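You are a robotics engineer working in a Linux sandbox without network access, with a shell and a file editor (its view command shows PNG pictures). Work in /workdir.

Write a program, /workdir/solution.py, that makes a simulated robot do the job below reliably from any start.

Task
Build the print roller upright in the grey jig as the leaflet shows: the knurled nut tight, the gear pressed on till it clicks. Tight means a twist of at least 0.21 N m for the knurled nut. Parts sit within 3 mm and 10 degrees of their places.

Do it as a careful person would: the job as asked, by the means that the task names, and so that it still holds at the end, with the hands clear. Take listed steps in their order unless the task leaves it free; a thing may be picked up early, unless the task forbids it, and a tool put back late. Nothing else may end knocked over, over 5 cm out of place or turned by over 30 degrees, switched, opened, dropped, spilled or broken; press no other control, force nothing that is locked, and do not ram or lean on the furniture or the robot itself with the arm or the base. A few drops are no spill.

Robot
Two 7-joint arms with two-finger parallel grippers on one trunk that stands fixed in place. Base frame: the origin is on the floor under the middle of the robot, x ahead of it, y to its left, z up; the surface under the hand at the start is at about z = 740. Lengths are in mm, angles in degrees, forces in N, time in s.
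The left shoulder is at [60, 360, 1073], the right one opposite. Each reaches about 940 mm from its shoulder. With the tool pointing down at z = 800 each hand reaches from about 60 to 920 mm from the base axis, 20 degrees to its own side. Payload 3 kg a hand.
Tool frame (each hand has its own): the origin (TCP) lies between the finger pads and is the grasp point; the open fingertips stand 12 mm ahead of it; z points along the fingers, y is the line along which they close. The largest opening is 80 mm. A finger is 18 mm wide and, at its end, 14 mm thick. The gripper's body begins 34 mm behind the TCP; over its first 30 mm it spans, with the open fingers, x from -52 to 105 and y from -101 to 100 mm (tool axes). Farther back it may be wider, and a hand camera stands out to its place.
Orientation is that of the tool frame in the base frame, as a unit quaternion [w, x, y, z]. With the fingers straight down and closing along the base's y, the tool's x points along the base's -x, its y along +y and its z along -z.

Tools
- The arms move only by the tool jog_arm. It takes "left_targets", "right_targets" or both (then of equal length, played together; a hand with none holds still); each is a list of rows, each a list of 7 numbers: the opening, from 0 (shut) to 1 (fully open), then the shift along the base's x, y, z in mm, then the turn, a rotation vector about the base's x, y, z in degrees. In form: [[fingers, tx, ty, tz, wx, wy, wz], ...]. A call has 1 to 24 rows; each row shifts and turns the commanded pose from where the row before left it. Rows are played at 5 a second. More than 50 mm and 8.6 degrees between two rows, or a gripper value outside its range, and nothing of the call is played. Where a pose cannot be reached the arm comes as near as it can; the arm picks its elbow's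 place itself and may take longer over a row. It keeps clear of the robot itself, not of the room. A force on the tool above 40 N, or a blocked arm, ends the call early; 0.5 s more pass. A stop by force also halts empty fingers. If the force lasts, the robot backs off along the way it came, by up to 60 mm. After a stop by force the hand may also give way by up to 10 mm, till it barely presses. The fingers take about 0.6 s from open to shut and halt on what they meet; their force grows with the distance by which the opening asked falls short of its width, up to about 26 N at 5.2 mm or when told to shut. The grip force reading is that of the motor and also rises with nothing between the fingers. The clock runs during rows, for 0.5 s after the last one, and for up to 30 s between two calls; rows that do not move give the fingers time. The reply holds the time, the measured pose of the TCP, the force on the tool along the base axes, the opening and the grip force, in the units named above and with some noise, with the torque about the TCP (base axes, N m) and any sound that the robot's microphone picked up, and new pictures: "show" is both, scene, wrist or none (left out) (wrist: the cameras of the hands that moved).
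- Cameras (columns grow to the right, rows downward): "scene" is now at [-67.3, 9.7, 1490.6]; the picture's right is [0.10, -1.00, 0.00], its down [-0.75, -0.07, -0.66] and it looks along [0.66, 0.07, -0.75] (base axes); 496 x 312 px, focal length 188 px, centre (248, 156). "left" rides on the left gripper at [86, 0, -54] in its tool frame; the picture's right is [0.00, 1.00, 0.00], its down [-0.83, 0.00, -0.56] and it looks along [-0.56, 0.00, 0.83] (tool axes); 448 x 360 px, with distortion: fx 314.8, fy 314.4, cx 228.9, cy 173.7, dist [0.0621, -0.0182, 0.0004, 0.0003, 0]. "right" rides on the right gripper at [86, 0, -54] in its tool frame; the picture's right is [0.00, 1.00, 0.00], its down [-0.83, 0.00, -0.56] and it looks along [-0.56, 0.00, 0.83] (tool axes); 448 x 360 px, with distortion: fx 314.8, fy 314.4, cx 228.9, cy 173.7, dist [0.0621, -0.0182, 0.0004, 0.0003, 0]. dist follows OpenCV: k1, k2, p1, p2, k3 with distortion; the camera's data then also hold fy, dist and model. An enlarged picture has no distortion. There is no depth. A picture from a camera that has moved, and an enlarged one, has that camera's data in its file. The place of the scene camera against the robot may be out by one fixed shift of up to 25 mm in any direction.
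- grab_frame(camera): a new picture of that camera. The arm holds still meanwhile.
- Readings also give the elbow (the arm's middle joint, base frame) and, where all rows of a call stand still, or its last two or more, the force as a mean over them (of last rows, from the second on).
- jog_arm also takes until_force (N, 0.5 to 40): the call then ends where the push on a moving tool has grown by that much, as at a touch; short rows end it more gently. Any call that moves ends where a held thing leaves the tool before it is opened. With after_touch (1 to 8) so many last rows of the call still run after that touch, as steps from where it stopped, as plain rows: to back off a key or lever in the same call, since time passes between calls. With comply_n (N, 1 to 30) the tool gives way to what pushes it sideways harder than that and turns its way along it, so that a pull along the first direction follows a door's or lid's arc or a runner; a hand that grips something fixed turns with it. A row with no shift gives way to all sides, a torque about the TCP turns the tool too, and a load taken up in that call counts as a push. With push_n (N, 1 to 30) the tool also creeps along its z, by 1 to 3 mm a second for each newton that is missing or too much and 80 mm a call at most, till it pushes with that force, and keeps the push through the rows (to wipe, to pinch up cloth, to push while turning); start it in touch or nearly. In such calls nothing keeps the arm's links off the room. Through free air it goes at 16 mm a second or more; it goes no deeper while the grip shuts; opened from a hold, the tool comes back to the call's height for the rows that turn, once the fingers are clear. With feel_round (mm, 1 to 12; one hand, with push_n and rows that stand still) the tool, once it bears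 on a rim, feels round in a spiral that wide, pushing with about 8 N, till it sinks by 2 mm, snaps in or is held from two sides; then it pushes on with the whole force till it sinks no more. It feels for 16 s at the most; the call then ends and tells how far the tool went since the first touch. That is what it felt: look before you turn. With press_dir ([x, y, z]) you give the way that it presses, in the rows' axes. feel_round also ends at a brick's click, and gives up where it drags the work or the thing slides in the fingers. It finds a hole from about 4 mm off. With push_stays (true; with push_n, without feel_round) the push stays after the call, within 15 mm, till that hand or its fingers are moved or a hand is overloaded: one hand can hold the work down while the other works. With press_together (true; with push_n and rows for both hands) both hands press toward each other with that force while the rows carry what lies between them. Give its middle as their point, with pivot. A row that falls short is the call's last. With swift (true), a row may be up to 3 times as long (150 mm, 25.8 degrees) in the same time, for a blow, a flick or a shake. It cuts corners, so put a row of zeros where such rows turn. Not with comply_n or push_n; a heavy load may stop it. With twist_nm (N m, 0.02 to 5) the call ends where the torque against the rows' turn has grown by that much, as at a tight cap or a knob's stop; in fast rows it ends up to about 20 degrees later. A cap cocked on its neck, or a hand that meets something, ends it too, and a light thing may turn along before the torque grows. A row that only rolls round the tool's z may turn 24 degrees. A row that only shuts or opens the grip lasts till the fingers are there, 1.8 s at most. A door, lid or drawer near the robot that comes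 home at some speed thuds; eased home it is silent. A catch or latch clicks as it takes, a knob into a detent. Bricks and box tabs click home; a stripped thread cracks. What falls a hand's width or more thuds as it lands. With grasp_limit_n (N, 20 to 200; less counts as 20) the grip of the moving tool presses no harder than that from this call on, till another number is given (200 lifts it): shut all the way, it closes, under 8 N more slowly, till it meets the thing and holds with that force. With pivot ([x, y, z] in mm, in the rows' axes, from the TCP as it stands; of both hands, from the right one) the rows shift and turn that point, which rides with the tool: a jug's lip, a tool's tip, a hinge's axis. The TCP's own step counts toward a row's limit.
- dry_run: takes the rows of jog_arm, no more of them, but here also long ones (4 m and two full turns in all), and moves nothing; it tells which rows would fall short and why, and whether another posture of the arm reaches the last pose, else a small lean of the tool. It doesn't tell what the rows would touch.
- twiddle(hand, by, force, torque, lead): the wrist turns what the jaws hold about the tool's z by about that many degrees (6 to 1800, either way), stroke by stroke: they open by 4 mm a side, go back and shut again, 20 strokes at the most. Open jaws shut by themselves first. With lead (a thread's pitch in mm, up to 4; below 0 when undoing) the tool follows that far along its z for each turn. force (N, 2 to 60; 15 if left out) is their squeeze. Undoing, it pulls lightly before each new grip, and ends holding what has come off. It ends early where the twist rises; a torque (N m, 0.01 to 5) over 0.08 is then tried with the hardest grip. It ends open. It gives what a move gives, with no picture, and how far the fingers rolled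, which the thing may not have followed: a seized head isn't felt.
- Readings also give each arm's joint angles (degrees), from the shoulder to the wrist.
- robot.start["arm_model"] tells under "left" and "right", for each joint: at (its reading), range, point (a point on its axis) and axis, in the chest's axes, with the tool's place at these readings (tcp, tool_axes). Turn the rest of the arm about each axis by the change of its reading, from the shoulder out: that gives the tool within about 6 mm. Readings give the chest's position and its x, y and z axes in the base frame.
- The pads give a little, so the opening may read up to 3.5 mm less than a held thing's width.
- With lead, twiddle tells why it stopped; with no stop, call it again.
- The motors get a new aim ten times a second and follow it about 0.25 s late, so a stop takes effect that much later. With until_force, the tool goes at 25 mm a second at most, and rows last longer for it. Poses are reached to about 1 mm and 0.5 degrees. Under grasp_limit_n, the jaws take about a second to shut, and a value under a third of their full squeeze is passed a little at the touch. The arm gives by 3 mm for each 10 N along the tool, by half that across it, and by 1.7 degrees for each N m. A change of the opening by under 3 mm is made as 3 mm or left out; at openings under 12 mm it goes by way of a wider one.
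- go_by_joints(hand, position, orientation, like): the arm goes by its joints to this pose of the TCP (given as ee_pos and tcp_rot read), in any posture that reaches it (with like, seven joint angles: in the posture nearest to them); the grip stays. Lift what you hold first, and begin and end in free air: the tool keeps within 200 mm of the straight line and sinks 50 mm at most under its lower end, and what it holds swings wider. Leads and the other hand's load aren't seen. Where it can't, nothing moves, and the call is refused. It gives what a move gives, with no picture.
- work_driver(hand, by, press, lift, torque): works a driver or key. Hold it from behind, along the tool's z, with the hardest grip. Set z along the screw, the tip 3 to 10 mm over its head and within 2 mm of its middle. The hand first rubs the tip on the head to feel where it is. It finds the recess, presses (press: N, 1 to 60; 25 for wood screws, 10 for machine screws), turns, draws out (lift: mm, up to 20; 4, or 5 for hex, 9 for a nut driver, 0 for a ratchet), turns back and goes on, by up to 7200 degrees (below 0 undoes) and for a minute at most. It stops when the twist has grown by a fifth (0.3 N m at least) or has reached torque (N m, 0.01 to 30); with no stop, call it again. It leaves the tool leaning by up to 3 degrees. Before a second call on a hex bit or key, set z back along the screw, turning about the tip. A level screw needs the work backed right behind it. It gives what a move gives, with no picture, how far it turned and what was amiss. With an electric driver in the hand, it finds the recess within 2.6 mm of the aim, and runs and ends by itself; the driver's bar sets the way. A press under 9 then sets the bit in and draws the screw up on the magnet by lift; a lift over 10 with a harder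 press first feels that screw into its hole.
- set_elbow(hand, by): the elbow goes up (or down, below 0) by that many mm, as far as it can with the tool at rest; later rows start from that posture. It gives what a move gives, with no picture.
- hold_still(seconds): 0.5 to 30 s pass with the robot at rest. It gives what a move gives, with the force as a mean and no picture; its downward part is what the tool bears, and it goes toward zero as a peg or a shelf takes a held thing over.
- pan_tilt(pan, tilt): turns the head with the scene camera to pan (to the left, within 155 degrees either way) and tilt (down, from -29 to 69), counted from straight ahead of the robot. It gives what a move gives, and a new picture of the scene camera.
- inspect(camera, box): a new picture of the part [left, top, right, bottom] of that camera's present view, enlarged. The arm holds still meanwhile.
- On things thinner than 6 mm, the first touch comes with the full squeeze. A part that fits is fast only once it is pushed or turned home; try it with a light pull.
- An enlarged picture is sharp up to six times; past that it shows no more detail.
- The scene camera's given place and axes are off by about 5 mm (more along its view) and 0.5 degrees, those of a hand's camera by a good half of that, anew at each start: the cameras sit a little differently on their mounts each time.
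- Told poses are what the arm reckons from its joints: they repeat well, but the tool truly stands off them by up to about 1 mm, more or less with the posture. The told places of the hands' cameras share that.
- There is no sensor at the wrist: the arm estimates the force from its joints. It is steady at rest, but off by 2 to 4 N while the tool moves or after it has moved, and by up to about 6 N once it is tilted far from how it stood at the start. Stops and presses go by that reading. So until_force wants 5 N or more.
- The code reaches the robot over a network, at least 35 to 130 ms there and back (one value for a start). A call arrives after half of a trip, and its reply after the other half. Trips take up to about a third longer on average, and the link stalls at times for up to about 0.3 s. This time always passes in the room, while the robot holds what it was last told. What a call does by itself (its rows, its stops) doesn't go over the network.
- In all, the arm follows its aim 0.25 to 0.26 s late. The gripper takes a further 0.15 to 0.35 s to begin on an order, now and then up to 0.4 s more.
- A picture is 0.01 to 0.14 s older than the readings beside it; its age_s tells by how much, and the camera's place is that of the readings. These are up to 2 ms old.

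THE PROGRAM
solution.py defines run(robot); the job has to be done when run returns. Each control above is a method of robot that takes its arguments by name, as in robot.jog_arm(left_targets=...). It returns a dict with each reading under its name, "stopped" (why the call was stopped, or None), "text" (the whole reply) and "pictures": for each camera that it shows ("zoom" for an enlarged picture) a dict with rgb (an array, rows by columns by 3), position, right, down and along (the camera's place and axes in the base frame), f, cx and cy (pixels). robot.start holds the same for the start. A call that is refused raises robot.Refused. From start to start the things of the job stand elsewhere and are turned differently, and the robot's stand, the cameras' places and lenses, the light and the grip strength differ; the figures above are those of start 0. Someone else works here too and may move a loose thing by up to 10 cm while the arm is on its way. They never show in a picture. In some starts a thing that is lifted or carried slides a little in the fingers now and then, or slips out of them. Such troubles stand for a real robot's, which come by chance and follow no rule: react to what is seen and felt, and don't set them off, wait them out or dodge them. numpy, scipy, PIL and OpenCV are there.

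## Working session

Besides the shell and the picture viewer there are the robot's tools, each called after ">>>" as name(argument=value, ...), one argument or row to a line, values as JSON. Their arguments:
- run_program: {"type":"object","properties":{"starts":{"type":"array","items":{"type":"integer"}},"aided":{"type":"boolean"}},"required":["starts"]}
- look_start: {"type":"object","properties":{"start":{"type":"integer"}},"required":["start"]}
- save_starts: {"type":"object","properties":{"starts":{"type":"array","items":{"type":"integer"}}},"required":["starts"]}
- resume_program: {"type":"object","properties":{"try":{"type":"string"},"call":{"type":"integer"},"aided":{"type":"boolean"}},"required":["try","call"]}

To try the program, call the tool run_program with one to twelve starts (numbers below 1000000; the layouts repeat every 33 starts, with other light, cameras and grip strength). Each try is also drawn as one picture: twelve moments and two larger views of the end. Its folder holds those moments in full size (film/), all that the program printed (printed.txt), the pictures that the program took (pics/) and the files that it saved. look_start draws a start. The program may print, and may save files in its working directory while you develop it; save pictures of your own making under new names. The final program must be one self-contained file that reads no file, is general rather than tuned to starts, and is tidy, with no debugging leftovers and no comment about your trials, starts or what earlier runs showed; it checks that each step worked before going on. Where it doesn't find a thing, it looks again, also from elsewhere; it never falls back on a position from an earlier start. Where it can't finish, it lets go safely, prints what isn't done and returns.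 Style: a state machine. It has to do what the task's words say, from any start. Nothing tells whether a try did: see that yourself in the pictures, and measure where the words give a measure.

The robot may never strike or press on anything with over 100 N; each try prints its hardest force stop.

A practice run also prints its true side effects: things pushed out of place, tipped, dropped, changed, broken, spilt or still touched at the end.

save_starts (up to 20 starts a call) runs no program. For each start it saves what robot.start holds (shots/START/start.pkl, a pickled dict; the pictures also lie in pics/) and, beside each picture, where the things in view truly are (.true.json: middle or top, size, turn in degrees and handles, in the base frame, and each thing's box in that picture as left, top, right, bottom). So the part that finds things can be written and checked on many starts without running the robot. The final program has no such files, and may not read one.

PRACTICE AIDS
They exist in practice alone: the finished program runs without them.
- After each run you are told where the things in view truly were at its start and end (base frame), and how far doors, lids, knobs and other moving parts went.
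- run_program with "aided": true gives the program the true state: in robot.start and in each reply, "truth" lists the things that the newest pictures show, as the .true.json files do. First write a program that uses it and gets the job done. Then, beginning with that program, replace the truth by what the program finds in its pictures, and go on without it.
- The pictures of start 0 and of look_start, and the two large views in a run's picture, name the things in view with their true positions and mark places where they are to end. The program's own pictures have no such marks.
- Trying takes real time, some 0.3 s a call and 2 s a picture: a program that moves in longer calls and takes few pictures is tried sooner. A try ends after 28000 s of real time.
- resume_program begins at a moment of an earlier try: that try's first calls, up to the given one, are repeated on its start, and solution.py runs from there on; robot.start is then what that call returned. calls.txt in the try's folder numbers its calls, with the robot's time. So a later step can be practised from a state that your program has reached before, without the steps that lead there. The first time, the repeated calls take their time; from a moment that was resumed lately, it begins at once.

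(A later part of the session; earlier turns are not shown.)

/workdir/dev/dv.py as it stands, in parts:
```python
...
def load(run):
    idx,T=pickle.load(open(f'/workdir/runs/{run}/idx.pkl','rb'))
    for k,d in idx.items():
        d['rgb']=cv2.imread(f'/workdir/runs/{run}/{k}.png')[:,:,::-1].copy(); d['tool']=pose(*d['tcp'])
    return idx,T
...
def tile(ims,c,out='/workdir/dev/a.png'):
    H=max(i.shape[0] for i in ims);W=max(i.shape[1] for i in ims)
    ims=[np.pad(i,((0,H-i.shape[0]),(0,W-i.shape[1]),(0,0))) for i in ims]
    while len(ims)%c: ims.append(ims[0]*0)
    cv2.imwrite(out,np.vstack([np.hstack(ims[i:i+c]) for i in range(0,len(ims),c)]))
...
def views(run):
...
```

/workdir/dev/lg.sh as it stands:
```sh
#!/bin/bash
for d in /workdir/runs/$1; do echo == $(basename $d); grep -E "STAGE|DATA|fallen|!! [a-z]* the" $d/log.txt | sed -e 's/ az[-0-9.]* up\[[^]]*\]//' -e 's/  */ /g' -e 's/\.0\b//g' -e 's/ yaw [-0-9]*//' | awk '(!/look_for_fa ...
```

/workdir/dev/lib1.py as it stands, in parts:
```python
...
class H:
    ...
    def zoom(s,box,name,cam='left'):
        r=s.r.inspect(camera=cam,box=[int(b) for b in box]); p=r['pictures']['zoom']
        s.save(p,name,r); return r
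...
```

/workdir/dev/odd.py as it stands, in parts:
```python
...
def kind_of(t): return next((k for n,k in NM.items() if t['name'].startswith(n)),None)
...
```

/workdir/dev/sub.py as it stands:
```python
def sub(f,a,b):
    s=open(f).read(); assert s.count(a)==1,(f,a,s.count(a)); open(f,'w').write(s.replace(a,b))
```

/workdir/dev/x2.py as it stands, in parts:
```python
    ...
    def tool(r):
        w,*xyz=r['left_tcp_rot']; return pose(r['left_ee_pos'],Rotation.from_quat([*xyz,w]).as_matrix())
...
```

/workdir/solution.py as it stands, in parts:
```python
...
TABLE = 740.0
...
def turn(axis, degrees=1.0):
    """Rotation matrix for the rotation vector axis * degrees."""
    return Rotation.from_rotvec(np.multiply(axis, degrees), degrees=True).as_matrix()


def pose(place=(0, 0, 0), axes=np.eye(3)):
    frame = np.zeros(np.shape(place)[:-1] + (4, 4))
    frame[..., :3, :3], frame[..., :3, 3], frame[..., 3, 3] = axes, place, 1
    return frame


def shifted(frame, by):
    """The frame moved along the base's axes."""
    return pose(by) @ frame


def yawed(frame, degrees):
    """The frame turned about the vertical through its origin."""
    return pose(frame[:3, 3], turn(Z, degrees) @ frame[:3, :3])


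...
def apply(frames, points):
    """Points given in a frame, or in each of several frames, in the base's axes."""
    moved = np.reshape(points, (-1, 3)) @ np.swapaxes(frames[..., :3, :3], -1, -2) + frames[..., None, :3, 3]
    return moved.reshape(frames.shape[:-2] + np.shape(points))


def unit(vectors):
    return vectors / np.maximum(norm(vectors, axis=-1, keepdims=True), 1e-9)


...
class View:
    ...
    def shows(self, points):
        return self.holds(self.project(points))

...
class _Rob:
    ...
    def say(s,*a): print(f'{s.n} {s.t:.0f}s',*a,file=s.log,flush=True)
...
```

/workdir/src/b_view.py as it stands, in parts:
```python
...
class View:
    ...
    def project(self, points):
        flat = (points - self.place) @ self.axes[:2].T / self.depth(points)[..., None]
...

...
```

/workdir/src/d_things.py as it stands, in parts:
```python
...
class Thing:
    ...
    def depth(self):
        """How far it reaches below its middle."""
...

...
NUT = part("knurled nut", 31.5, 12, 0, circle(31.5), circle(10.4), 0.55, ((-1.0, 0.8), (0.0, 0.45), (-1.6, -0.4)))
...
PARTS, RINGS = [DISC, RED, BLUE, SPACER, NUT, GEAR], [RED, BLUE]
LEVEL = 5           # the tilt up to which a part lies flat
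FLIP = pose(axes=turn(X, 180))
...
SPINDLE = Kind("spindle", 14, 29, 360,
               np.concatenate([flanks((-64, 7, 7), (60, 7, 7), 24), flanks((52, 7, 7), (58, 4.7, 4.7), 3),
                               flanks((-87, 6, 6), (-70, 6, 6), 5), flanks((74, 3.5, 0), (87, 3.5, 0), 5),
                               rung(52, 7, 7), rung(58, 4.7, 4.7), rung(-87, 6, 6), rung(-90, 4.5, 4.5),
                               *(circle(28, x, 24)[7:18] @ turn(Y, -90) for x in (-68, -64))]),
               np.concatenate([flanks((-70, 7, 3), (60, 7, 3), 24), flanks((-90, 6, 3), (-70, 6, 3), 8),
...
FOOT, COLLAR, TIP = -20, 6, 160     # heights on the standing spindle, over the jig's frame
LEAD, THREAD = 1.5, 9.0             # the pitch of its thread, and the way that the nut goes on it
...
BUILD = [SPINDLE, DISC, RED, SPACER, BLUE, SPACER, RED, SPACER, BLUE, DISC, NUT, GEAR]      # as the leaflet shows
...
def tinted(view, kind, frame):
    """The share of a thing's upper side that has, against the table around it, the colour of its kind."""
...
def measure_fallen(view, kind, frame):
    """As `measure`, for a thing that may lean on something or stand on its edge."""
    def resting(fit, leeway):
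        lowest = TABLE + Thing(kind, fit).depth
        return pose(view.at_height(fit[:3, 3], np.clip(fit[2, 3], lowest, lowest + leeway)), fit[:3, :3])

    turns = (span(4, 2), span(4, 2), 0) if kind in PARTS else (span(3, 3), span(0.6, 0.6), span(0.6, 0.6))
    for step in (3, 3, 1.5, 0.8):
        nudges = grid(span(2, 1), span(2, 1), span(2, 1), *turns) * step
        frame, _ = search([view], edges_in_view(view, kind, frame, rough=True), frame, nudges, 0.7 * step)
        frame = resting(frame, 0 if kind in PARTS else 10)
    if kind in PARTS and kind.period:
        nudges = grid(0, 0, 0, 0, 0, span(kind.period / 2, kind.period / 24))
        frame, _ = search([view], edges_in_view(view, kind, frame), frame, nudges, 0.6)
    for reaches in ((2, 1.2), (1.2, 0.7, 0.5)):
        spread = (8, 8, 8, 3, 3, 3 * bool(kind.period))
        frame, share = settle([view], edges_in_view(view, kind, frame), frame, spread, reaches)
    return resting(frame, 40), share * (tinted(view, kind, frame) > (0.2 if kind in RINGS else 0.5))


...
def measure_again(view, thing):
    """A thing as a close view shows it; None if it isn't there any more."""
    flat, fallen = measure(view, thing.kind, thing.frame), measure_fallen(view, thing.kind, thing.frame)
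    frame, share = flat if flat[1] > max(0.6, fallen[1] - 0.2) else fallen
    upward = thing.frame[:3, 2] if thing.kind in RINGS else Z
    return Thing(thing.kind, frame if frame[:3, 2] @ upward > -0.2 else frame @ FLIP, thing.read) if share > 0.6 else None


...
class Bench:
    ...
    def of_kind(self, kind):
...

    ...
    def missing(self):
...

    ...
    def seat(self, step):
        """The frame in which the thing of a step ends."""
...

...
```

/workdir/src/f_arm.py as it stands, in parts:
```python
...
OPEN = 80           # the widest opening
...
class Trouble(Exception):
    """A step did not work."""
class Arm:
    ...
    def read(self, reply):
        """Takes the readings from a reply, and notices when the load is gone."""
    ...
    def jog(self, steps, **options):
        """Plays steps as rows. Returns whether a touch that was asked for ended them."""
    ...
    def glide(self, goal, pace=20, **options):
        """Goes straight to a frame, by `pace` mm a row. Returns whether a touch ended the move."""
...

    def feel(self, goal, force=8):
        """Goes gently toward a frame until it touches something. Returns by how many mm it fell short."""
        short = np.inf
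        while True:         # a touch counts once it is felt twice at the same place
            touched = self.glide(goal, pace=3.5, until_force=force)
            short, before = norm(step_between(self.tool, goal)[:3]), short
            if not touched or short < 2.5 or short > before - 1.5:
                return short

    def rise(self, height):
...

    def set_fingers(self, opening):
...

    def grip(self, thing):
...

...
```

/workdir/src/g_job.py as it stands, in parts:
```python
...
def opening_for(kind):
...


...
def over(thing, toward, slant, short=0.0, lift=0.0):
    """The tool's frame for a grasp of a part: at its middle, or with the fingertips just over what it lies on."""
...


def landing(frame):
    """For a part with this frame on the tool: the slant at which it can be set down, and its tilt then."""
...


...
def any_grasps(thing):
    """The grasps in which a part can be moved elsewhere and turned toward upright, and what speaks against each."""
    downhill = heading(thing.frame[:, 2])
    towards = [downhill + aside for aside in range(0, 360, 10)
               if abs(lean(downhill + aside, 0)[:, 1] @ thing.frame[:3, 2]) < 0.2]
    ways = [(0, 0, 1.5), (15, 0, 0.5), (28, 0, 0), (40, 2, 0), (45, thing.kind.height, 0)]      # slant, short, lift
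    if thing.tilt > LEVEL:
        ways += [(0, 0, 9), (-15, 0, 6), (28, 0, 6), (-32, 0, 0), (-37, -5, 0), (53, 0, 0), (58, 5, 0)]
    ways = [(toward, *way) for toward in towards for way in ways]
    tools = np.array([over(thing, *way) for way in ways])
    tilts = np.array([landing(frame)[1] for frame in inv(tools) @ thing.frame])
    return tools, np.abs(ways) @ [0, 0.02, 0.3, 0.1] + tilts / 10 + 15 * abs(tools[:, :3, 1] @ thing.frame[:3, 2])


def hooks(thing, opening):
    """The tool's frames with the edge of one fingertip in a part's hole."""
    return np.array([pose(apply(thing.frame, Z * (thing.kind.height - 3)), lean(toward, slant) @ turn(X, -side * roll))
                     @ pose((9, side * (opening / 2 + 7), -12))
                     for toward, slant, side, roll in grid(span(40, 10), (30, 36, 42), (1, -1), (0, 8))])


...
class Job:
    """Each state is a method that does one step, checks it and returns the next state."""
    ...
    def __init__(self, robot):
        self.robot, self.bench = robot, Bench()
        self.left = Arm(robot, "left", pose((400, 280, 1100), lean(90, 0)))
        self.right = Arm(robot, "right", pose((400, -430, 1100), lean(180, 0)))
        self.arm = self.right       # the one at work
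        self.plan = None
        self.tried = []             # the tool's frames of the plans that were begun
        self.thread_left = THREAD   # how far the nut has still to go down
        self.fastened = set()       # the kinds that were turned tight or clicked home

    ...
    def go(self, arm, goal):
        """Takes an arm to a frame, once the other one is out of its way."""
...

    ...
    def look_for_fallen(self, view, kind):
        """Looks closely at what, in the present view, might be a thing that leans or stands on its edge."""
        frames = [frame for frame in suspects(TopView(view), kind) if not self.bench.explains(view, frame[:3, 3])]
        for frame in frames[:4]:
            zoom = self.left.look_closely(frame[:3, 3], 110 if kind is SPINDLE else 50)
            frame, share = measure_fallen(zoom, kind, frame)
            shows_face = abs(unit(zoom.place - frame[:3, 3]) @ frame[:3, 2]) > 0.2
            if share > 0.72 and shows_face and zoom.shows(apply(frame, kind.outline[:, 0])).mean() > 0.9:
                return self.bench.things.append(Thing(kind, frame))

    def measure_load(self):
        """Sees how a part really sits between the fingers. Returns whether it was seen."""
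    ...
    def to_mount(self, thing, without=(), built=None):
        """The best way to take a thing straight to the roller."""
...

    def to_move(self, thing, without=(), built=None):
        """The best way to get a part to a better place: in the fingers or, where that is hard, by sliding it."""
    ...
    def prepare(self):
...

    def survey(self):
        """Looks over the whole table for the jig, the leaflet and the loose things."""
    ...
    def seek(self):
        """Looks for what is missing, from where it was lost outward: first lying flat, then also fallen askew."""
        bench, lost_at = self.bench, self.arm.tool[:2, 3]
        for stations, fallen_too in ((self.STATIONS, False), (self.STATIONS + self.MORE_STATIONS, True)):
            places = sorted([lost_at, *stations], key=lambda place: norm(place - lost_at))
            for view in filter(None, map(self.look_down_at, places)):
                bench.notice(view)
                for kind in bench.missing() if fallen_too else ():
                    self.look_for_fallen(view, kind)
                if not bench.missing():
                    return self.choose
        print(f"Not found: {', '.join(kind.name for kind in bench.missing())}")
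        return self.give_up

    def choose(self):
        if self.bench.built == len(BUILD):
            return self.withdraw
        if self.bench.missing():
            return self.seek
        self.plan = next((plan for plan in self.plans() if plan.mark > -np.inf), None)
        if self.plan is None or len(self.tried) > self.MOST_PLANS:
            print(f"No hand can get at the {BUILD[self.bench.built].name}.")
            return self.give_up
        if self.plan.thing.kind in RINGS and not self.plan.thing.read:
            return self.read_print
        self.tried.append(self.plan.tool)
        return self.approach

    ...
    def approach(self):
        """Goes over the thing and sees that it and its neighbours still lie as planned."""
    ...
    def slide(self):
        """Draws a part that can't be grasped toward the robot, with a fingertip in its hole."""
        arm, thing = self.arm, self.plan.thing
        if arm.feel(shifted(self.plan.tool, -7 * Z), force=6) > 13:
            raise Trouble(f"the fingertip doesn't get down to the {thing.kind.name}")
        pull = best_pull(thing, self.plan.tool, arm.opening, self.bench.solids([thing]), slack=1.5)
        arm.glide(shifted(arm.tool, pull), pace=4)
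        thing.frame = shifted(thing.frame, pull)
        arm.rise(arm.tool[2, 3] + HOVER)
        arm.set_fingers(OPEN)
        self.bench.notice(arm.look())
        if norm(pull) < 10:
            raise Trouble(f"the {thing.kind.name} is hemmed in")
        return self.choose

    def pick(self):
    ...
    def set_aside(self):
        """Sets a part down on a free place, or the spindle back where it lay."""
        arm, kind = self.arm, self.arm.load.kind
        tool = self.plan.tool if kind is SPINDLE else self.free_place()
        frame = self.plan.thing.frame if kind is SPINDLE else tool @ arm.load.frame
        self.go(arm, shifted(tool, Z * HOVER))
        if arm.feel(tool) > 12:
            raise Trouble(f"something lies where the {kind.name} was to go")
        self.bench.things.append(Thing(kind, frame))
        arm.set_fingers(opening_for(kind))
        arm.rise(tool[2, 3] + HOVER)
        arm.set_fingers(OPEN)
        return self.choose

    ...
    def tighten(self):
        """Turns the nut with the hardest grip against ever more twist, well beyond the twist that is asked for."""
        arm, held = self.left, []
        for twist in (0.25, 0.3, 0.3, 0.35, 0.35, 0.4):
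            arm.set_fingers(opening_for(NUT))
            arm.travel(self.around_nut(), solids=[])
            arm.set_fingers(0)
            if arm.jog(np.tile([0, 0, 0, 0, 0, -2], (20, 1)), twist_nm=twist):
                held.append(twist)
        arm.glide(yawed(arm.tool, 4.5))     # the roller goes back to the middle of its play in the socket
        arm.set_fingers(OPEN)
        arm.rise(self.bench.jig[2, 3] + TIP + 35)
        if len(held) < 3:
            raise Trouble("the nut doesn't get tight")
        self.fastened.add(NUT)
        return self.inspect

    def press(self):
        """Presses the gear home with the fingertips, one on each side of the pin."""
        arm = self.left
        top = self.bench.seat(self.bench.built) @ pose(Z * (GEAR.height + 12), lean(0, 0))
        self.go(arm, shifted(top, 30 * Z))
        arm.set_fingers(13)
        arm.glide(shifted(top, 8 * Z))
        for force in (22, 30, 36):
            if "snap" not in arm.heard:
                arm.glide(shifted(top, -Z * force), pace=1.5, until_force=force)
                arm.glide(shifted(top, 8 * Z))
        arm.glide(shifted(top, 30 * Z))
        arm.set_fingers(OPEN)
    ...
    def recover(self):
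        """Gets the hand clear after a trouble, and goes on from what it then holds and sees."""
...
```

```bash
cd /workdir/runs; awk '($1>=325 && $1<=372) || ($1>=430 && $1<=444) || ($1>=660 && $1<=735)' 045_start49/log.txt | grep -v travel | sed -e 's/  */ /g' | cut -c1-230 | head -70; grep -E " load " 045_start44/log.txt | tail -2| sed -e 's/  */ /g' | cut -c1-230;  grep -E " load " 045_start34/log.txt | tail -2| sed -e 's/  */ /g' | cut -c1-230; ls -l --time-style=full-iso 045_*/film.png; grep -h " load " 03[6-9]*/log.txt | grep -E "tilt 1[0-9][0-9]" | sed -e 's/  */ /g' | cut -c1-200
```

```text
325 671s grip 52.4 [-5.5 -0.1 10.8]
330 680s load True 0.85 [-5.4 0.2 10.5] [715.8 234.4 954.3] az88.3 up[ 2. 0.4 57.3] true [715.0, 234.0, 954.0] yaw -2.0 tilt 0
333 689s feel 0.9 [715.7 232.9 836.3]
338 695s inspect 2 [715.2 236. 786.5] az90.1 up[ 0. 0. 57.3] 1.0
338 695s choose 2 read_print ('red ring', 'left', 'mount', -0.6, '[550.7 295.1 757. ] az94.0 up[ -2.5 36.7 -43.9]') 10 5.2
341 705s fallen read_print red ring 0.94 flat 0.79 [553. 297.6 750.7] az7.7 up[-0.7 -0.9 57.3] fern 0.71 0.45 true [553.0, 296.0, 750.0] yaw 8.0 tilt 0
341 705s choose 2 approach ('red ring', 'left', 'mount', -0.6, '[550.7 295.1 757. ] az94.0 up[ -2.5 36.7 -43.9]') 10 5.1
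346 720s approach pick 0.86 [552.8 296.1 750. ] az8.9 up[ 0. 0. 57.3] true [553.0, 296.0, 750.0] yaw 8.0 tilt 0
347 723s feel 0.8 [553.1 294.1 756.2]
348 724s grip 50.6 [-2.5 -0.1 6.4]
354 732s load True 0.86 [-1.3 0.2 5.2] [715.7 234.8 961.6] az89.5 up[-0.3 0.4 57.3] true [715.0, 234.0, 960.0] yaw -1.0 tilt 0
357 740s feel 1.3 [716. 233.4 835.6]
362 746s inspect 3 [715.3 236.7 796.8] az90.1 up[ 0. 0. 57.3] 1.0
362 746s choose 3 approach ('white spacer', 'left', 'mount', 0.0, '[493.7 141.3 757. ] az90.0 up[ 0. 36.8 -43.9]') 9 2.4
367 756s approach pick 1.0 [492.9 143.9 744.5] az0.0 up[ 0. 0. 57.3] true [493.0, 143.0, 744.0] yaw -26.0 tilt 0
368 759s feel 1.1 [493.7 142.3 756.3]
369 761s grip 34.7 [-6.4 -0.7 10.2]
430 871s inspect 6 [716. 236.2 838.1] az90.1 up[ 0. 0. 57.3] 1.0
430 871s choose 6 approach ('red ring', 'left', 'slide', -14.7, '[824.4 125. 758. ] az40.0 up[ 25.8 21.6 -46.4]') 6 4.2
436 883s approach slide 0.97 [797.3 159. 750. ] az18.9 up[ 0. -0. -57.3] true [797.0, 158.0, 750.0] yaw 19.0 tilt 180
437 886s jog_arm {'until_force': 6} {'stopped': 'stopped in row 12 (left hand): touch'} [826.3, 124.7, 772.0] [-0.8, 1.6, 0.1] [0.12, -0.18, -0.05]
438 887s jog_arm {'until_force': 6} {'stopped': 'stopped in row 3 (left hand): touch'} [826.6, 125.2, 771.9] [-0.6, 1.0, -0.9] [0.06, -0.15, -0.1]
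438 887s feel 20.9 [826.6 125.2 771.9]
440 890s choose 6 approach ('red ring', 'left', 'slide', -16.7, '[826.1 125.1 758. ] az40.0 up[ 25.8 21.6 -46.4]') 6 4.5
443 896s fallen measure_again red ring 0.26 flat 0.27 [799.4 155.8 766.7] az9.6 up[ 23.8 -16.2 -49.5] true [795.0, 161.0, 806.0] yaw 19.0 tilt 179
443 896s !! approach the red ring isn't where it was
662 1346s inspect 10 [715.1 235.8 896.6] az90.1 up[ 0. 0. 57.3] 1.0
662 1346s choose 10 approach ('knurled nut', 'left', 'set aside', -7.1, '[607.7 -46.2 758. ] az-119.8 up[-22.7 -39.7 -34.5]') 3 3.5
666 1357s fallen measure_again knurled nut 1.00 flat 0.51 [609.6 -47.3 757.3] az-167.9 up[28.4 49.7 -2.1] true [609.0, -47.0, 756.0] yaw -30.0 tilt 90
668 1361s approach pick 0.51 [609.6 -47.3 757.3] az-167.9 up[28.4 49.7 -2.1] true [609.0, -47.0, 756.0] yaw -30.0 tilt 90
669 1364s feel 1.4 [610.2 -46.1 758.2]
670 1366s grip 30.8 [ 0.1 -0.1 1.9]
673 1378s feel 0.4 [601. -55.3 772.4]
676 1384s choose 10 approach ('knurled nut', 'left', 'mount', -0.1, '[599.9 -55.4 779.9] az95.7 up[ 0. 0. -57.3]') 3 3.8
679 1392s fallen measure_again knurled nut 0.66 flat 0.3 [599.2 -56.6 751.9] az17.3 up[-1.8 22.3 52.8] true [598.0, -56.0, 746.0] yaw 5.0 tilt 180
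679 1392s approach choose 0.3 [599.2 -56.6 751.9] az13.2 up[-1.8 22.3 52.8] true [598.0, -56.0, 746.0] yaw 5.0 tilt 180
679 1392s choose 10 approach ('knurled nut', 'left', 'mount', -2.8, '[599.1 -56.2 755.5] az99.0 up[ 0. 0. -57.3]') 4 4.5
684 1403s approach pick 1.0 [599. -56.2 746. ] az0.0 up[ 0. 0. 57.3] true [598.0, -56.0, 746.0] yaw 5.0 tilt 180
685 1406s feel 0.5 [599.3 -56.2 755.1]
686 1408s grip 31.3 [-0. -0. 9.]
691 1415s load True 0.98 [-0.5 0.2 8.8] [715.7 233.9 956. ] az90.1 up[ 0. -0.1 57.3] true [715.0, 234.0, 956.0] yaw -4.0 tilt 180
693 1419s feel 1.1 [715.6 235.8 918.8]
698 1426s inspect 10 [715.4 236.1 904.6] az90.1 up[ 0. 0. 57.3] 1.0
702 1462s twiddle {'hand': 'left', 'by': 360, 'torque': 0.2, 'lead': 1.5} {'fingers rolled': '360.0', 'strokes': '4'} [715.2, 234.9, 921.2] [-1.0, 0.9, -2.1] [-0.14, 0.14, 0.11]
704 1493s twiddle {'hand': 'left', 'by': 360, 'torque': 0.2, 'lead': 1.5} {'fingers rolled': '360.0', 'strokes': '4'} [715.6, 234.6, 919.6] [-0.4, -0.1, -1.2] [-0.02, -0.08, 0.01]
706 1525s twiddle {'hand': 'left', 'by': 360, 'torque': 0.2, 'lead': 1.5} {'fingers rolled': '360.0', 'strokes': '4'} [715.1, 234.2, 918.6] [-0.1, 0.4, -2.1] [0.11, 0.08, 0.02]
708 1556s twiddle {'hand': 'left', 'by': 360, 'torque': 0.2, 'lead': 1.5} {'fingers rolled': '360.0', 'strokes': '4'} [714.9, 235.5, 917.3] [0.7, 0.2, -1.3] [0.12, 0.08, -0.01]
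710 1588s twiddle {'hand': 'left', 'by': 360, 'torque': 0.2, 'lead': 1.5} {'fingers rolled': '360.0', 'strokes': '4'} [715.1, 234.6, 916.6] [0.8, -0.2, -0.9] [0.06, 0.08, 0.1]
712 1619s twiddle {'hand': 'left', 'by': 360, 'torque': 0.2, 'lead': 1.5} {'fingers rolled': '360.0', 'strokes': '4'} [715.9, 236.5, 914.3] [0.3, 0.9, -0.2] [0.07, 0.1, 0.08]
714 1651s twiddle {'hand': 'left', 'by': 360, 'torque': 0.2, 'lead': 1.5} {'fingers rolled': '360.0', 'strokes': '4'} [715.4, 235.6, 913.7] [-0.8, 1.1, -1.3] [-0.06, -0.08, -0.06]
716 1682s twiddle {'hand': 'left', 'by': 360, 'torque': 0.2, 'lead': 1.5} {'fingers rolled': '360.0', 'strokes': '4'} [715.2, 235.0, 912.8] [0.3, -1.3, -1.3] [0.04, 0.07, 0.05]
718 1714s twiddle {'hand': 'left', 'by': 360, 'torque': 0.2, 'lead': 1.5} {'fingers rolled': '360.0', 'strokes': '4'} [715.6, 235.4, 913.1] [-0.5, 0.3, -1.6] [0.08, 0.05, -0.16]
722 1721s jog_arm {'twist_nm': 0.25} {'stopped': 'stopped in row 14 (left hand): the torque grew by the amount asked'} [715.5, 234.6, 913.0] [0.2, 1.2, -0.8] [0.11, -0.02, 0.11]
726 1728s jog_arm {'twist_nm': 0.3} {'stopped': 'stopped in row 4 (left hand): the torque grew by the amount asked'} [715.9, 234.5, 912.9] [-0.9, 0.1, -1.2] [0.08, -0.03, 0.32]
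679 1410s load True 0.97 [-0.5 0.2 9.2] [765.8 234.8 955.4] az90.1 up[ 0.3 -0.2 57.3] true [765.0, 235.0, 956.0] yaw -34.0 tilt 0
760 1730s load True 0.83 [-0.2 0.2 10.1] [765.2 235.3 955.5] az89.7 up[ 0.4 -0.2 57.3] true [765.0, 235.0, 956.0] yaw -16.0 tilt 180
599 1227s load True 0.98 [-0. 0. 9.4] [714.9 183.8 955.5] az90.0 up[-0.7 0.2 57.3] true [715.0, 184.0, 956.0] yaw 25.0 tilt 0
681 1556s load True 0.82 [ 0.3 -0.1 10.7] [714.9 184.9 955.2] az90.2 up[ 0.2 -0. 57.3] true [715.0, 185.0, 956.0] yaw 16.0 tilt 0
-rw-r--r-- 1 agent agent 1370754 1970-01-01 00:00:00.000000000 +0000 045_start34/film.png
-rw-r--r-- 1 agent agent 1446101 1970-01-01 00:00:00.000000000 +0000 045_start37/film.png
-rw-r--r-- 1 agent agent 1338538 1970-01-01 00:00:00.000000000 +0000 045_start44/film.png
-rw-r--r-- 1 agent agent 1479900 1970-01-01 00:00:00.000000000 +0000 045_start49/film.png
303 522s load True 0.84 [ 3.7 -0.2 0. ] [715.1 185.4 968.1] az89.6 up[-0.1 1.3 57.3] true [715.0, 185.0, 958.0] yaw 0.0 tilt 179
```

```bash
cd /workdir/dev; cat > t14.py <<'E'
from odd import *
ims=[]
for r,ns in (('045_start49',(679,684,691,698)),('045_start44',(665,672,679,686))):
    V=views(r)
    for n in ns:
        v=[v for v in V if v.n<=n][-1]; ts=[t for t in v.truth if kind_of(t) is NUT]
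        if not ts: ims.append(np.zeros((10,10,3),np.uint8)); continue
        c=np.array(ts[0]['centre']); u=v.project(c); s=int(50*v.focal[0]/v.depth(c))
        ims.append(cv2.resize(cv2.getRectSubPix(v.pic['rgb'][:,:,::-1].copy(),(s,s),tuple(u)),(300,300),interpolation=cv2.INTER_CUBIC))
V=views('045_start49')
for n in (436,443): ims.append(cv2.resize([v for v in V if v.n<=n][-1].pic['rgb'][:,:,::-1],(300,241)))
print([t for t in V[-1].truth if kind_of(t) is NUT])
tile(ims,4)
E
python t14.py; grep -h -A3 "load True.* 95[56].*" ../runs/039_start2[0-2]/log.txt | grep -B2 -A1 -E "feel .* 9[12][0-9]\.[0-9 ]\]" | cut -c1-200 | head -20
```

```text
[{'name': 'knurled nut', 'centre': [715.0, 234.0, 904.0], 'size': [32.0, 32.0, 12.0], 'yaw': -8.0, 'tilt': 180, 'foot_top_z': [898.0, 910.0]}]
--
284 526s   load True 0.95 [ 0.4 -0.1  2.3] [715.5 234.  961.5] az90.0 up[-0.  -0.2 57.3] true [716.0, 234.0, 956.0] yaw -11.0 tilt 0
286 529s     feel 2.4 [715.3 233.7 921.7]
289 535s     travel left 2 [715.  214.1 965.3] [ 21  36   1  82 -37  80 -54] [0 0 0 0 0 0 0] 0.1
--
--
300 536s   load True 0.9 [-0.3 -0.1  2. ] [715.  234.  961.4] az89.9 up[-0.4 -0.5 57.3] true [715.0, 234.0, 956.0] yaw -4.0 tilt 0
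302 540s     feel 2.5 [715.4 235.  921.5]
305 545s     travel left 2 [715.7 215.2 965.5] [ 21  37   1  82 -37  80 -54] [0 0 0 0 0 0 0] 0.1
--
--
286 524s   load True 0.88 [-1.7  0.   1.9] [715.1 133.9 961.9] az90.0 up[-0.2 -0.1 57.3] true [715.0, 134.0, 956.0] yaw 22.0 tilt 0
288 528s     feel 2.6 [715.2 136.5 921.4]
291 533s     travel left 2 [714.6 114.1 965. ] [ 29  47   1  64 -34  90 -52] [0 0 0 0 0 0 0] 0.1
```

View /workdir/dev/a.png

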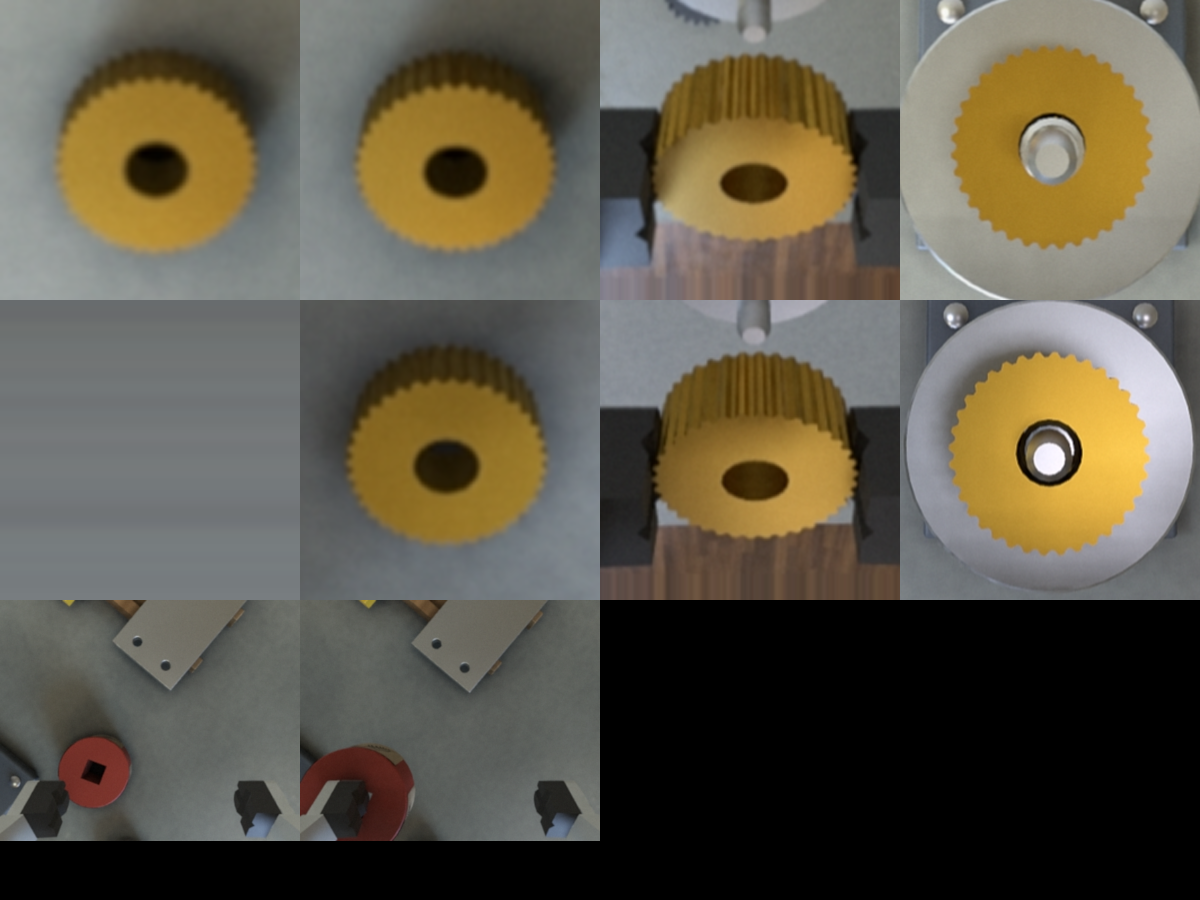

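```bash
cd /workdir/runs; grep -A4 "approach slide" 0[34]*/log.txt | grep -v travel | sed -e 's/  */ /g' -e 's/log.txt//' | cut -c1-210 | head -40; grep -h twiddle 03[7-9]*/log.txt | grep -c stopped; cd ../dev; (timeout 560 python off.py 0 2 4 6 8 10 12 14 > o0.txt 2>&1 & timeout 560 python off.py 1 3 5 7 9 11 13 15 > o1.txt 2>&1; wait); cat o0.txt o1.txt | sed -e 's/\[az[^]]*m\(-\?[0-9]*\)\]/(\1)/g' | cut -c1-260
```

```text
036_start19/:49 133s approach slide 1.0 [940.1 371.1 749. ] az0.0 up[ 0. 0. 57.3] true [940.0, 371.0, 744.0] yaw -34.0 tilt 0
036_start19/-50 137s jog_arm {'until_force': 6} {'stopped': 'stopped in row 15 (left hand): touch'} [932.8, 328.5, 759.2] [0.1, -1.3, 2.7] [0.24, -0.02, -0.08]
036_start19/-50 137s feel 5.4 [932.8 328.5 759.2]
036_start19/-56 147s choose 0 approach ('white spacer', 'left', 'set aside', -6.8, '[917. 276.8 756.3] az0.0 up[ 26.9 -0. -50.6]') 12 7.1
--
036_start26/:50 123s approach slide 1.0 [934.2 276.5 749. ] az0.0 up[ 0. 0. 57.3] true [935.0, 276.0, 744.0] yaw -5.0 tilt 0
036_start26/-51 127s jog_arm {'until_force': 6} {'left hand out of reach, approached as far as the arm can': 'row 14 (row 14: the arm is stretched; short by 5.0 mm and 0.0 degrees)'} [936.9, 257.3, 761.5] [1.7,
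036_start26/-51 127s feel 8.0 [936.9 257.3 761.5]
036_start26/-56 134s choose 0 approach ('white spacer', 'left', 'set aside', -8.0, '[908. 250. 756.3] az20.0 up[ 25.3 9.2 -50.6]') 12 6.8
--
037_start0/:50 126s approach slide 1.0 [871. 250.4 749. ] az0.0 up[ 0. 0. 57.3] true [871.0, 250.0, 744.0] yaw -33.0 tilt 0
037_start0/-51 130s jog_arm {'until_force': 6} {'stopped': 'stopped in row 15 (left hand): touch'} [847.8, 276.7, 763.7] [-2.5, 2.1, 0.3] [-0.15, -0.08, -0.12]
037_start0/-52 131s jog_arm {'until_force': 6} {'stopped': 'stopped in row 2 (left hand): touch'} [847.8, 276.9, 763.2] [-2.8, 1.8, -0.5] [-0.02, -0.28, -0.05]
037_start0/-52 131s feel 5.0 [847.8 276.9 763.2]
037_start0/-57 138s choose 0 approach ('spindle', 'left', 'mount', -19.9, '[763.6 268.8 770.9] az0.1 up[ -0. 17.2 -54.6]') 12 5.8
--
037_start6/:65 181s approach slide 0.97 [943.3 303.5 760. ] az-21.0 up[ 0. 0. 57.3] true [943.0, 306.0, 750.0] yaw -21.0 tilt 0
037_start6/-66 185s jog_arm {'until_force': 6} {'stopped': 'stopped in row 15 (left hand): touch'} [921.7, 331.2, 776.4] [1.3, 0.0, 0.6] [-0.02, 0.29, -0.04]
037_start6/-67 187s jog_arm {'until_force': 6} {'stopped': 'stopped in row 3 (left hand): touch'} [922.4, 331.2, 776.3] [0.9, -0.7, 0.0] [0.09, 0.12, -0.04]
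037_start6/-67 187s feel 7.7 [922.4 331.2 776.3]
037_start6/-72 196s choose 0 approach ('spindle', 'left', 'mount', -9.0, '[714.5 319.2 771. ] az-0.2 up[ 0. 12.4 -55.9]') 12 4.1
--
045_start49/:436 883s approach slide 0.97 [797.3 159. 750. ] az18.9 up[ 0. -0. -57.3] true [797.0, 158.0, 750.0] yaw 19.0 tilt 180
045_start49/-437 886s jog_arm {'until_force': 6} {'stopped': 'stopped in row 12 (left hand): touch'} [826.3, 124.7, 772.0] [-0.8, 1.6, 0.1] [0.12, -0.18, -0.05]
045_start49/-438 887s jog_arm {'until_force': 6} {'stopped': 'stopped in row 3 (left hand): touch'} [826.6, 125.2, 771.9] [-0.6, 1.0, -0.9] [0.06, -0.15, -0.1]
045_start49/-438 887s feel 20.9 [826.6 125.2 771.9]
045_start49/-440 890s choose 6 approach ('red ring', 'left', 'slide', -16.7, '[826.1 125.1 758. ] az40.0 up[ 25.8 21.6 -46.4]') 6 4.5
28
0 103s 4.4 side-90 0:l-blu[878 150](-7) 0:SLIDE whi[871. 250.] o60 az30 m-25 j4=50 [-86.6 -50.    0. ] 0:l-whi[784 199](-6) spindle m-16 6:l-red[658 202](-6)
2 115s 1.1 side90 0:l-blu[805  66](-6) 0:l-whi[884 281](-14) spindle m-14 6:r-red[ 822 -105](-10) 10:l-knu[290 156](-7) 11:l-gea[363 232](-7)
4 65s 3.3 side90 0:l-whi[833 230](-6) spindle m-20
6 133s 1.4 side90 0:l-whi[834 188](-6) 0:l-blu[825 109](-6) 0:SLIDE red[943. 306.] o75 az40 m-16 j4=40 [-96.59 -25.88   0.  ] 0:l-red[846 280](-6) spindle m-9
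8 99s 3.5 side-90 0:l-whi[885  71](-8) spindle m-11 10:l-knu[669 270](-9)
1 115s 0.7 side90 0:l-whi[802 140](-6) 0:l-red[875  23](-10) spindle m-16 11:l-gea[286 221](-7)
3 79s 1.0 side90 0:l-blu[812 204](-6) 0:l-bea[635 121](-6) 0:l-red[797  62](-6) spindle m-11
5 137s 2.6 side-90 0:l-whi[811  36](-6) 0:l-red[885 171](-7) 0:l-blu[882  50](-9) spindle m-19 9:l-bea[726  48](-6)
7 86s 0.8 side90 0:l-bea[745 207](-6) 0:l-red[831 197](-6) spindle m-15 11:l-gea[389 319](-7)
9 85s 1.9 side90 0:l-whi[817 290](-6) 0:l-whi[818 153](-6) spindle m-19 !blu(-5)
```

```bash
cd /workdir && python - <<'E'
import sys; sys.path.insert(0,'dev')
from sub import sub
f='src/d_things.py'
sub(f,'''    return resting(frame, 40), share * (tinted(view, kind, frame) > (0.2 if kind in RINGS else 0.5))
''','''    return resting(frame, 40), share
''')
sub(f,'upward = thing.frame[:3, 2] if thing.kind in RINGS else Z','upward = thing.frame[:3, 2] if thing.kind in (*RINGS, NUT) else Z      # the others fit either way up')
f='src/f_arm.py'
sub(f,'def feel(self, goal, force=8):','def feel(self, goal, force=8, pace=3.5):')
sub(f,'self.glide(goal, pace=3.5, until_force=force)','self.glide(goal, pace, until_force=force)')
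f='src/g_job.py'
sub(f,'pose(apply(thing.frame, Z * (thing.kind.height - 3)), lean','pose(thing.place + Z * (thing.kind.height - 3), lean')
sub(f,'force=6) > 13','force=6, pace=1.5) > 13')
sub(f,'''            shows_face = abs(unit(zoom.place - frame[:3, 3]) @ frame[:3, 2]) > 0.2
            if share > 0.72 and shows_face and zoom.shows(apply(frame, kind.outline[:, 0])).mean() > 0.9:
''','''            whole = zoom.shows(apply(frame, kind.outline[:, 0])).mean() > 0.9
            edge_on = abs(unit(zoom.place - frame[:3, 3]) @ frame[:3, 2]) < 0.22
            if share > 0.72 and whole and not edge_on and tinted(zoom, kind, frame) > (0.2 if kind in RINGS else 0.5):
''')
sub(f,'''    ways = [(0, 0, 1.5), (15, 0, 0.5), (28, 0, 0), (40, 2, 0), (45, thing.kind.height, 0)]      # slant, short, lift
    if thing.tilt > LEVEL:
        ways += [(0, 0, 9), (-15, 0, 6), (28, 0, 6), (-32, 0, 0), (-37, -5, 0), (53, 0, 0), (58, 5, 0)]
    ways = [(toward, *way) for toward in towards for way in ways]
    tools = np.array([over(thing, *way) for way in ways])
    tilts = np.array([landing(frame)[1] for frame in inv(tools) @ thing.frame])
    return tools, np.abs(ways) @ [0, 0.02, 0.3, 0.1] + tilts / 10 + 15 * abs(tools[:, :3, 1] @ thing.frame[:3, 2])
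''','''    ways = np.array([(toward, *grasp) for toward in towards for grasp in GRASPS + RIGHTING * int(thing.tilt > LEVEL)])
    tools = np.array([over(thing, *way) for way in ways[:, :4]])
    tilts = np.array([landing(frame)[1] for frame in inv(tools) @ thing.frame])
    return tools, ways[:, 4] + tilts / 10 + 15 * abs(tools[:, :3, 1] @ thing.frame[:3, 2])
''')
s=open(f).read()
s=s.replace('''    ways = np.array([(toward, *grasp) for toward in towards for grasp in GRASPS + RIGHTING * int(thing.tilt > LEVEL)])
''','''    # Each is a slant, how far short of the middle and how much higher the fingers grasp, and a drawback.
    grasps = [(0, 0, 1.5, 0.1), (15, 0, 0.5, 0.3), (28, 0, 0, 0.6), (40, 2, 0, 1.4), (45, thing.kind.height, 0, 3)]
    if thing.tilt > LEVEL:
        grasps += [(0, 0, 9, 1), (-15, 0, 6, 1), (28, 0, 6, 1.2),
                   (-32, 0, 0, 1), (-37, -5, 0, 2), (58, 5, 0, 1), (53, 5, 0, 2)]
    ways = np.array([(toward, *grasp) for toward in towards for grasp in grasps])
''')
open(f,'w').write(s)
sub(f,'''        frame = self.plan.thing.frame if kind is SPINDLE else tool @ arm.load.frame
''','')
sub(f,'''        self.bench.things.append(Thing(kind, frame))
        arm.set_fingers(opening_for(kind))
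''','''        thing = Thing(kind, tool @ arm.load.frame)
        thing.frame[2, 3] = TABLE + thing.depth
        self.bench.things.append(self.plan.thing if kind is SPINDLE else thing)
        arm.set_fingers(opening_for(kind))
''')
sub(f,'''        arm.glide(yawed(arm.tool, 4.5))     # the roller goes back to the middle of its play in the socket
        arm.set_fingers(OPEN)
        arm.rise(self.bench.jig[2, 3] + TIP + 35)
        if len(held) < 3:
            raise Trouble("the nut doesn't get tight")
        self.fastened.add(NUT)
        return self.inspect
''','''        arm.glide(yawed(arm.tool, 4.5))     # the roller goes back to the middle of its play in the socket
        if held < 3 and self.thread_left < -4:
            return self.take_off_nut
        arm.set_fingers(OPEN)
        arm.rise(self.bench.jig[2, 3] + TIP + 35)
        if held < 4:
            raise Trouble("the nut doesn't get tight")
        self.fastened.add(NUT)
        return self.inspect

    def take_off_nut(self):
        """Lifts off a nut that spins freely. Its thread doesn't take this way up, so it is to be turned over."""
        arm, self.thread_left = self.left, THREAD
        arm.grip(Thing(NUT, self.bench.seat(self.bench.built) @ FLIP))
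        if arm.feel(shifted(arm.tool, 15 * Z)) > 5:
            arm.set_fingers(OPEN)
            raise Trouble("the nut neither gets tight nor comes off")
        arm.glide(shifted(arm.tool, 40 * Z), pace=5)
        return self.set_aside
''')
sub(f,'arm, held = self.left, []','arm, held = self.left, 0')
sub(f,'''            if arm.jog(np.tile([0, 0, 0, 0, 0, -2], (20, 1)), twist_nm=twist):
                held.append(twist)
''','''            held += arm.jog(np.tile([0, 0, 0, 0, 0, -2], (20, 1)), twist_nm=twist)
''')
sub(f,'''        print(f"Not found: {', '.join(kind.name for kind in bench.missing())}")
        return self.give_up
''','''        self.lost = bench.missing()
        print(f"Not found: {', '.join(kind.name for kind in self.lost)}")
        return self.choose if bench.of_kind(BUILD[bench.built]) else self.give_up
''')
sub(f,'''        if self.bench.missing():
            return self.seek
''','''        if set(self.bench.missing()) - set(self.lost) or not self.bench.of_kind(BUILD[self.bench.built]):
            return self.seek
''')
sub(f,'''        self.thread_left = THREAD   #''','''        self.lost = []              # the kinds that were sought in vain; they are sought again when their turn comes
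        self.thread_left = THREAD   #''')
E
cat > dev/x_nut.py <<'E'

def run(robot):
    import pickle
    r=_Rob(robot); _R[:]=[r]
    try:
        j=Job(r); j.prepare(); j.survey(); b=j.bench; L=j.left
        rng=np.random.default_rng(int(b.jig[0,3]*1000))
        t=b.of_kind(NUT)[0]; t.frame=t.frame@FLIP
        for _ in range(4):
            t=b.of_kind(NUT)[0]
            if t.tilt<5: break
            j.plan=j.to_move(t)
            try:
                if j.approach()==j.pick: j.pick(); j.set_aside()
            except Trouble as e: j.recover(); j.seek()
        try:
            j.plan=j.to_mount(b.of_kind(SPINDLE)[0])
            if j.approach()==j.pick:
                j.pick(); p=L.tool[:3,3]+[rng.uniform(-40,0),rng.uniform(-60,-20),20]
                j.go(L,pose(p,turn(Y,-rng.uniform(0,25))@L.tool[:3,:3])); L.set_fingers(OPEN); L.rise(900)
        except (Trouble,r.Refused) as e: r.say(e); L.load=None; L.rise(850); L.set_fingers(OPEN)
        r.say('DATA'); b.things=[]; j.tried=[]; j.MOST_TROUBLES=9; j.run()
    finally: pickle.dump(_views,open('views.pkl','wb'))
E
./mk.sh && cat dev/x_nut.py >> solution.py
```

```text
1479 solution.py
```

>>> run_program(
  starts=[37,44],
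  aided=true,
)

```text
start 37: the program ran to its end; ended at 1539 s after 523 calls; force stops 0; side effects: none; picture: runs/046_start37/film.png
truly, at the start (base frame, mm): square spindle middle [713.0, 320.0, 769.0], turned 0.0 degrees; bearer disc middle [489.0, 127.0, 744.0], turned 69.0 degrees; red print ring middle [384.0, 183.0, 750.0], turned -167.0 degrees; white spacer middle [314.0, 168.0, 744.0], turned 158.0 degrees; blue print ring middle [607.0, 243.0, 750.0], turned -23.0 degrees; white spacer middle [355.0, 256.0, 744.0], turned -36.0 degrees; red print ring middle [733.0, 55.0, 750.0], turned -104.0 degrees; white spacer middle [833.0, 230.0, 744.0], turned 29.0 degrees; blue print ring middle [649.0, -3.0, 750.0], turned -39.0 degrees; bearer disc middle [503.0, 23.0, 744.0], turned -111.0 degrees; knurled nut middle [610.0, 125.0, 746.0], turned 102.0 degrees; black drive gear middle [484.0, 243.0, 745.0], turned 110.0 degrees; leaflet middle [664.0, 457.0, 873.0], turned 1.0 degrees
truly, at the end (base frame, mm): square spindle middle [715.0, 185.0, 840.0], turned 0.0 degrees; bearer disc middle [715.0, 185.0, 895.0], turned 87.0 degrees; red print ring middle [715.0, 185.0, 794.0], turned 88.0 degrees; blue print ring middle [715.0, 185.0, 881.0], turned 86.0 degrees; red print ring middle [715.0, 185.0, 852.0], turned -94.0 degrees; blue print ring middle [715.0, 185.0, 823.0], turned -3.0 degrees; bearer disc middle [715.0, 185.0, 780.0], turned -92.0 degrees; knurled nut middle [715.0, 185.0, 905.0], turned -20.0 degrees; black drive gear middle [715.0, 185.0, 921.0], turned 106.0 degrees; leaflet middle [664.0, 457.0, 873.0], turned 1.0 degrees
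screw_down: the left arm didn't get to its goal: None
The print roller is built.

start 44: the program ran to its end; ended at 1526 s after 550 calls; force stops 0; side effects: none; picture: runs/046_start44/film.png
truly, at the start (base frame, mm): square spindle middle [763.0, 370.0, 769.0], turned 0.0 degrees; bearer disc middle [407.0, 160.0, 744.0], turned -39.0 degrees; red print ring middle [482.0, 437.0, 750.0], turned -128.0 degrees; white spacer middle [484.0, -52.0, 744.0], turned -29.0 degrees; blue print ring middle [651.0, 219.0, 750.0], turned 1.0 degrees; white spacer middle [717.0, 65.0, 744.0], turned -178.0 degrees; red print ring middle [792.0, 95.0, 750.0], turned -28.0 degrees; white spacer middle [886.0, 272.0, 744.0], turned 74.0 degrees; blue print ring middle [617.0, 57.0, 750.0], turned 5.0 degrees; bearer disc middle [660.0, 296.0, 744.0], turned 0.0 degrees; knurled nut middle [471.0, 320.0, 746.0], turned 101.0 degrees; black drive gear middle [342.0, 394.0, 745.0], turned -99.0 degrees; leaflet middle [830.0, 527.0, 873.0], turned 1.0 degrees
truly, at the end (base frame, mm): square spindle middle [765.0, 235.0, 840.0], turned 90.0 degrees; bearer disc middle [765.0, 235.0, 780.0], turned 0.0 degrees; red print ring middle [765.0, 235.0, 852.0], turned -91.0 degrees; blue print ring middle [765.0, 235.0, 881.0], turned -3.0 degrees; red print ring middle [765.0, 235.0, 794.0], turned 0.0 degrees; blue print ring middle [765.0, 235.0, 823.0], turned 0.0 degrees; bearer disc middle [765.0, 235.0, 895.0], turned 87.0 degrees; knurled nut middle [765.0, 235.0, 905.0], turned 2.0 degrees; black drive gear middle [765.0, 235.0, 921.0], turned 34.0 degrees
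mount: the bearer disc slipped out of the fingers
The print roller is built.
```

```bash
cd /workdir; dev/lg.sh "046_*" 25
```

```text
== 046_start37
39 fallen measure_again knurled nut 0.71 flat 0.45 [530.1 -87. 763.8] true [529, -99, 755] tilt 90
60 DATA
231 fallen read_print red ring 0.74 flat 0.97 [730.9 56.3 750.4] fern 0.50 0.43 true [733, 55, 750] tilt 0
282 fallen measure_again blue ring 0.63 flat 0.76 [605.9 234.1 754.6] true [606, 234, 750] tilt 0
352 !! travel the left arm didn't get to its goal: None
416 fallen measure_again knurled nut 1.00 flat 0.55 [595.5 137.6 756.3] true [595, 138, 755] tilt 90
== 046_start44
40 fallen measure_again knurled nut 0.90 flat 0.32 [457.9 301.5 756.3] true [460, 301, 755] tilt 90
47 !! feel the knurled nut slipped out of the fingers
63 DATA
310 !! travel the bearer disc slipped out of the fingers
428 fallen measure_again knurled nut 0.89 flat 0.53 [645.7 276.7 756.3] true [646, 277, 755] tilt 90
```

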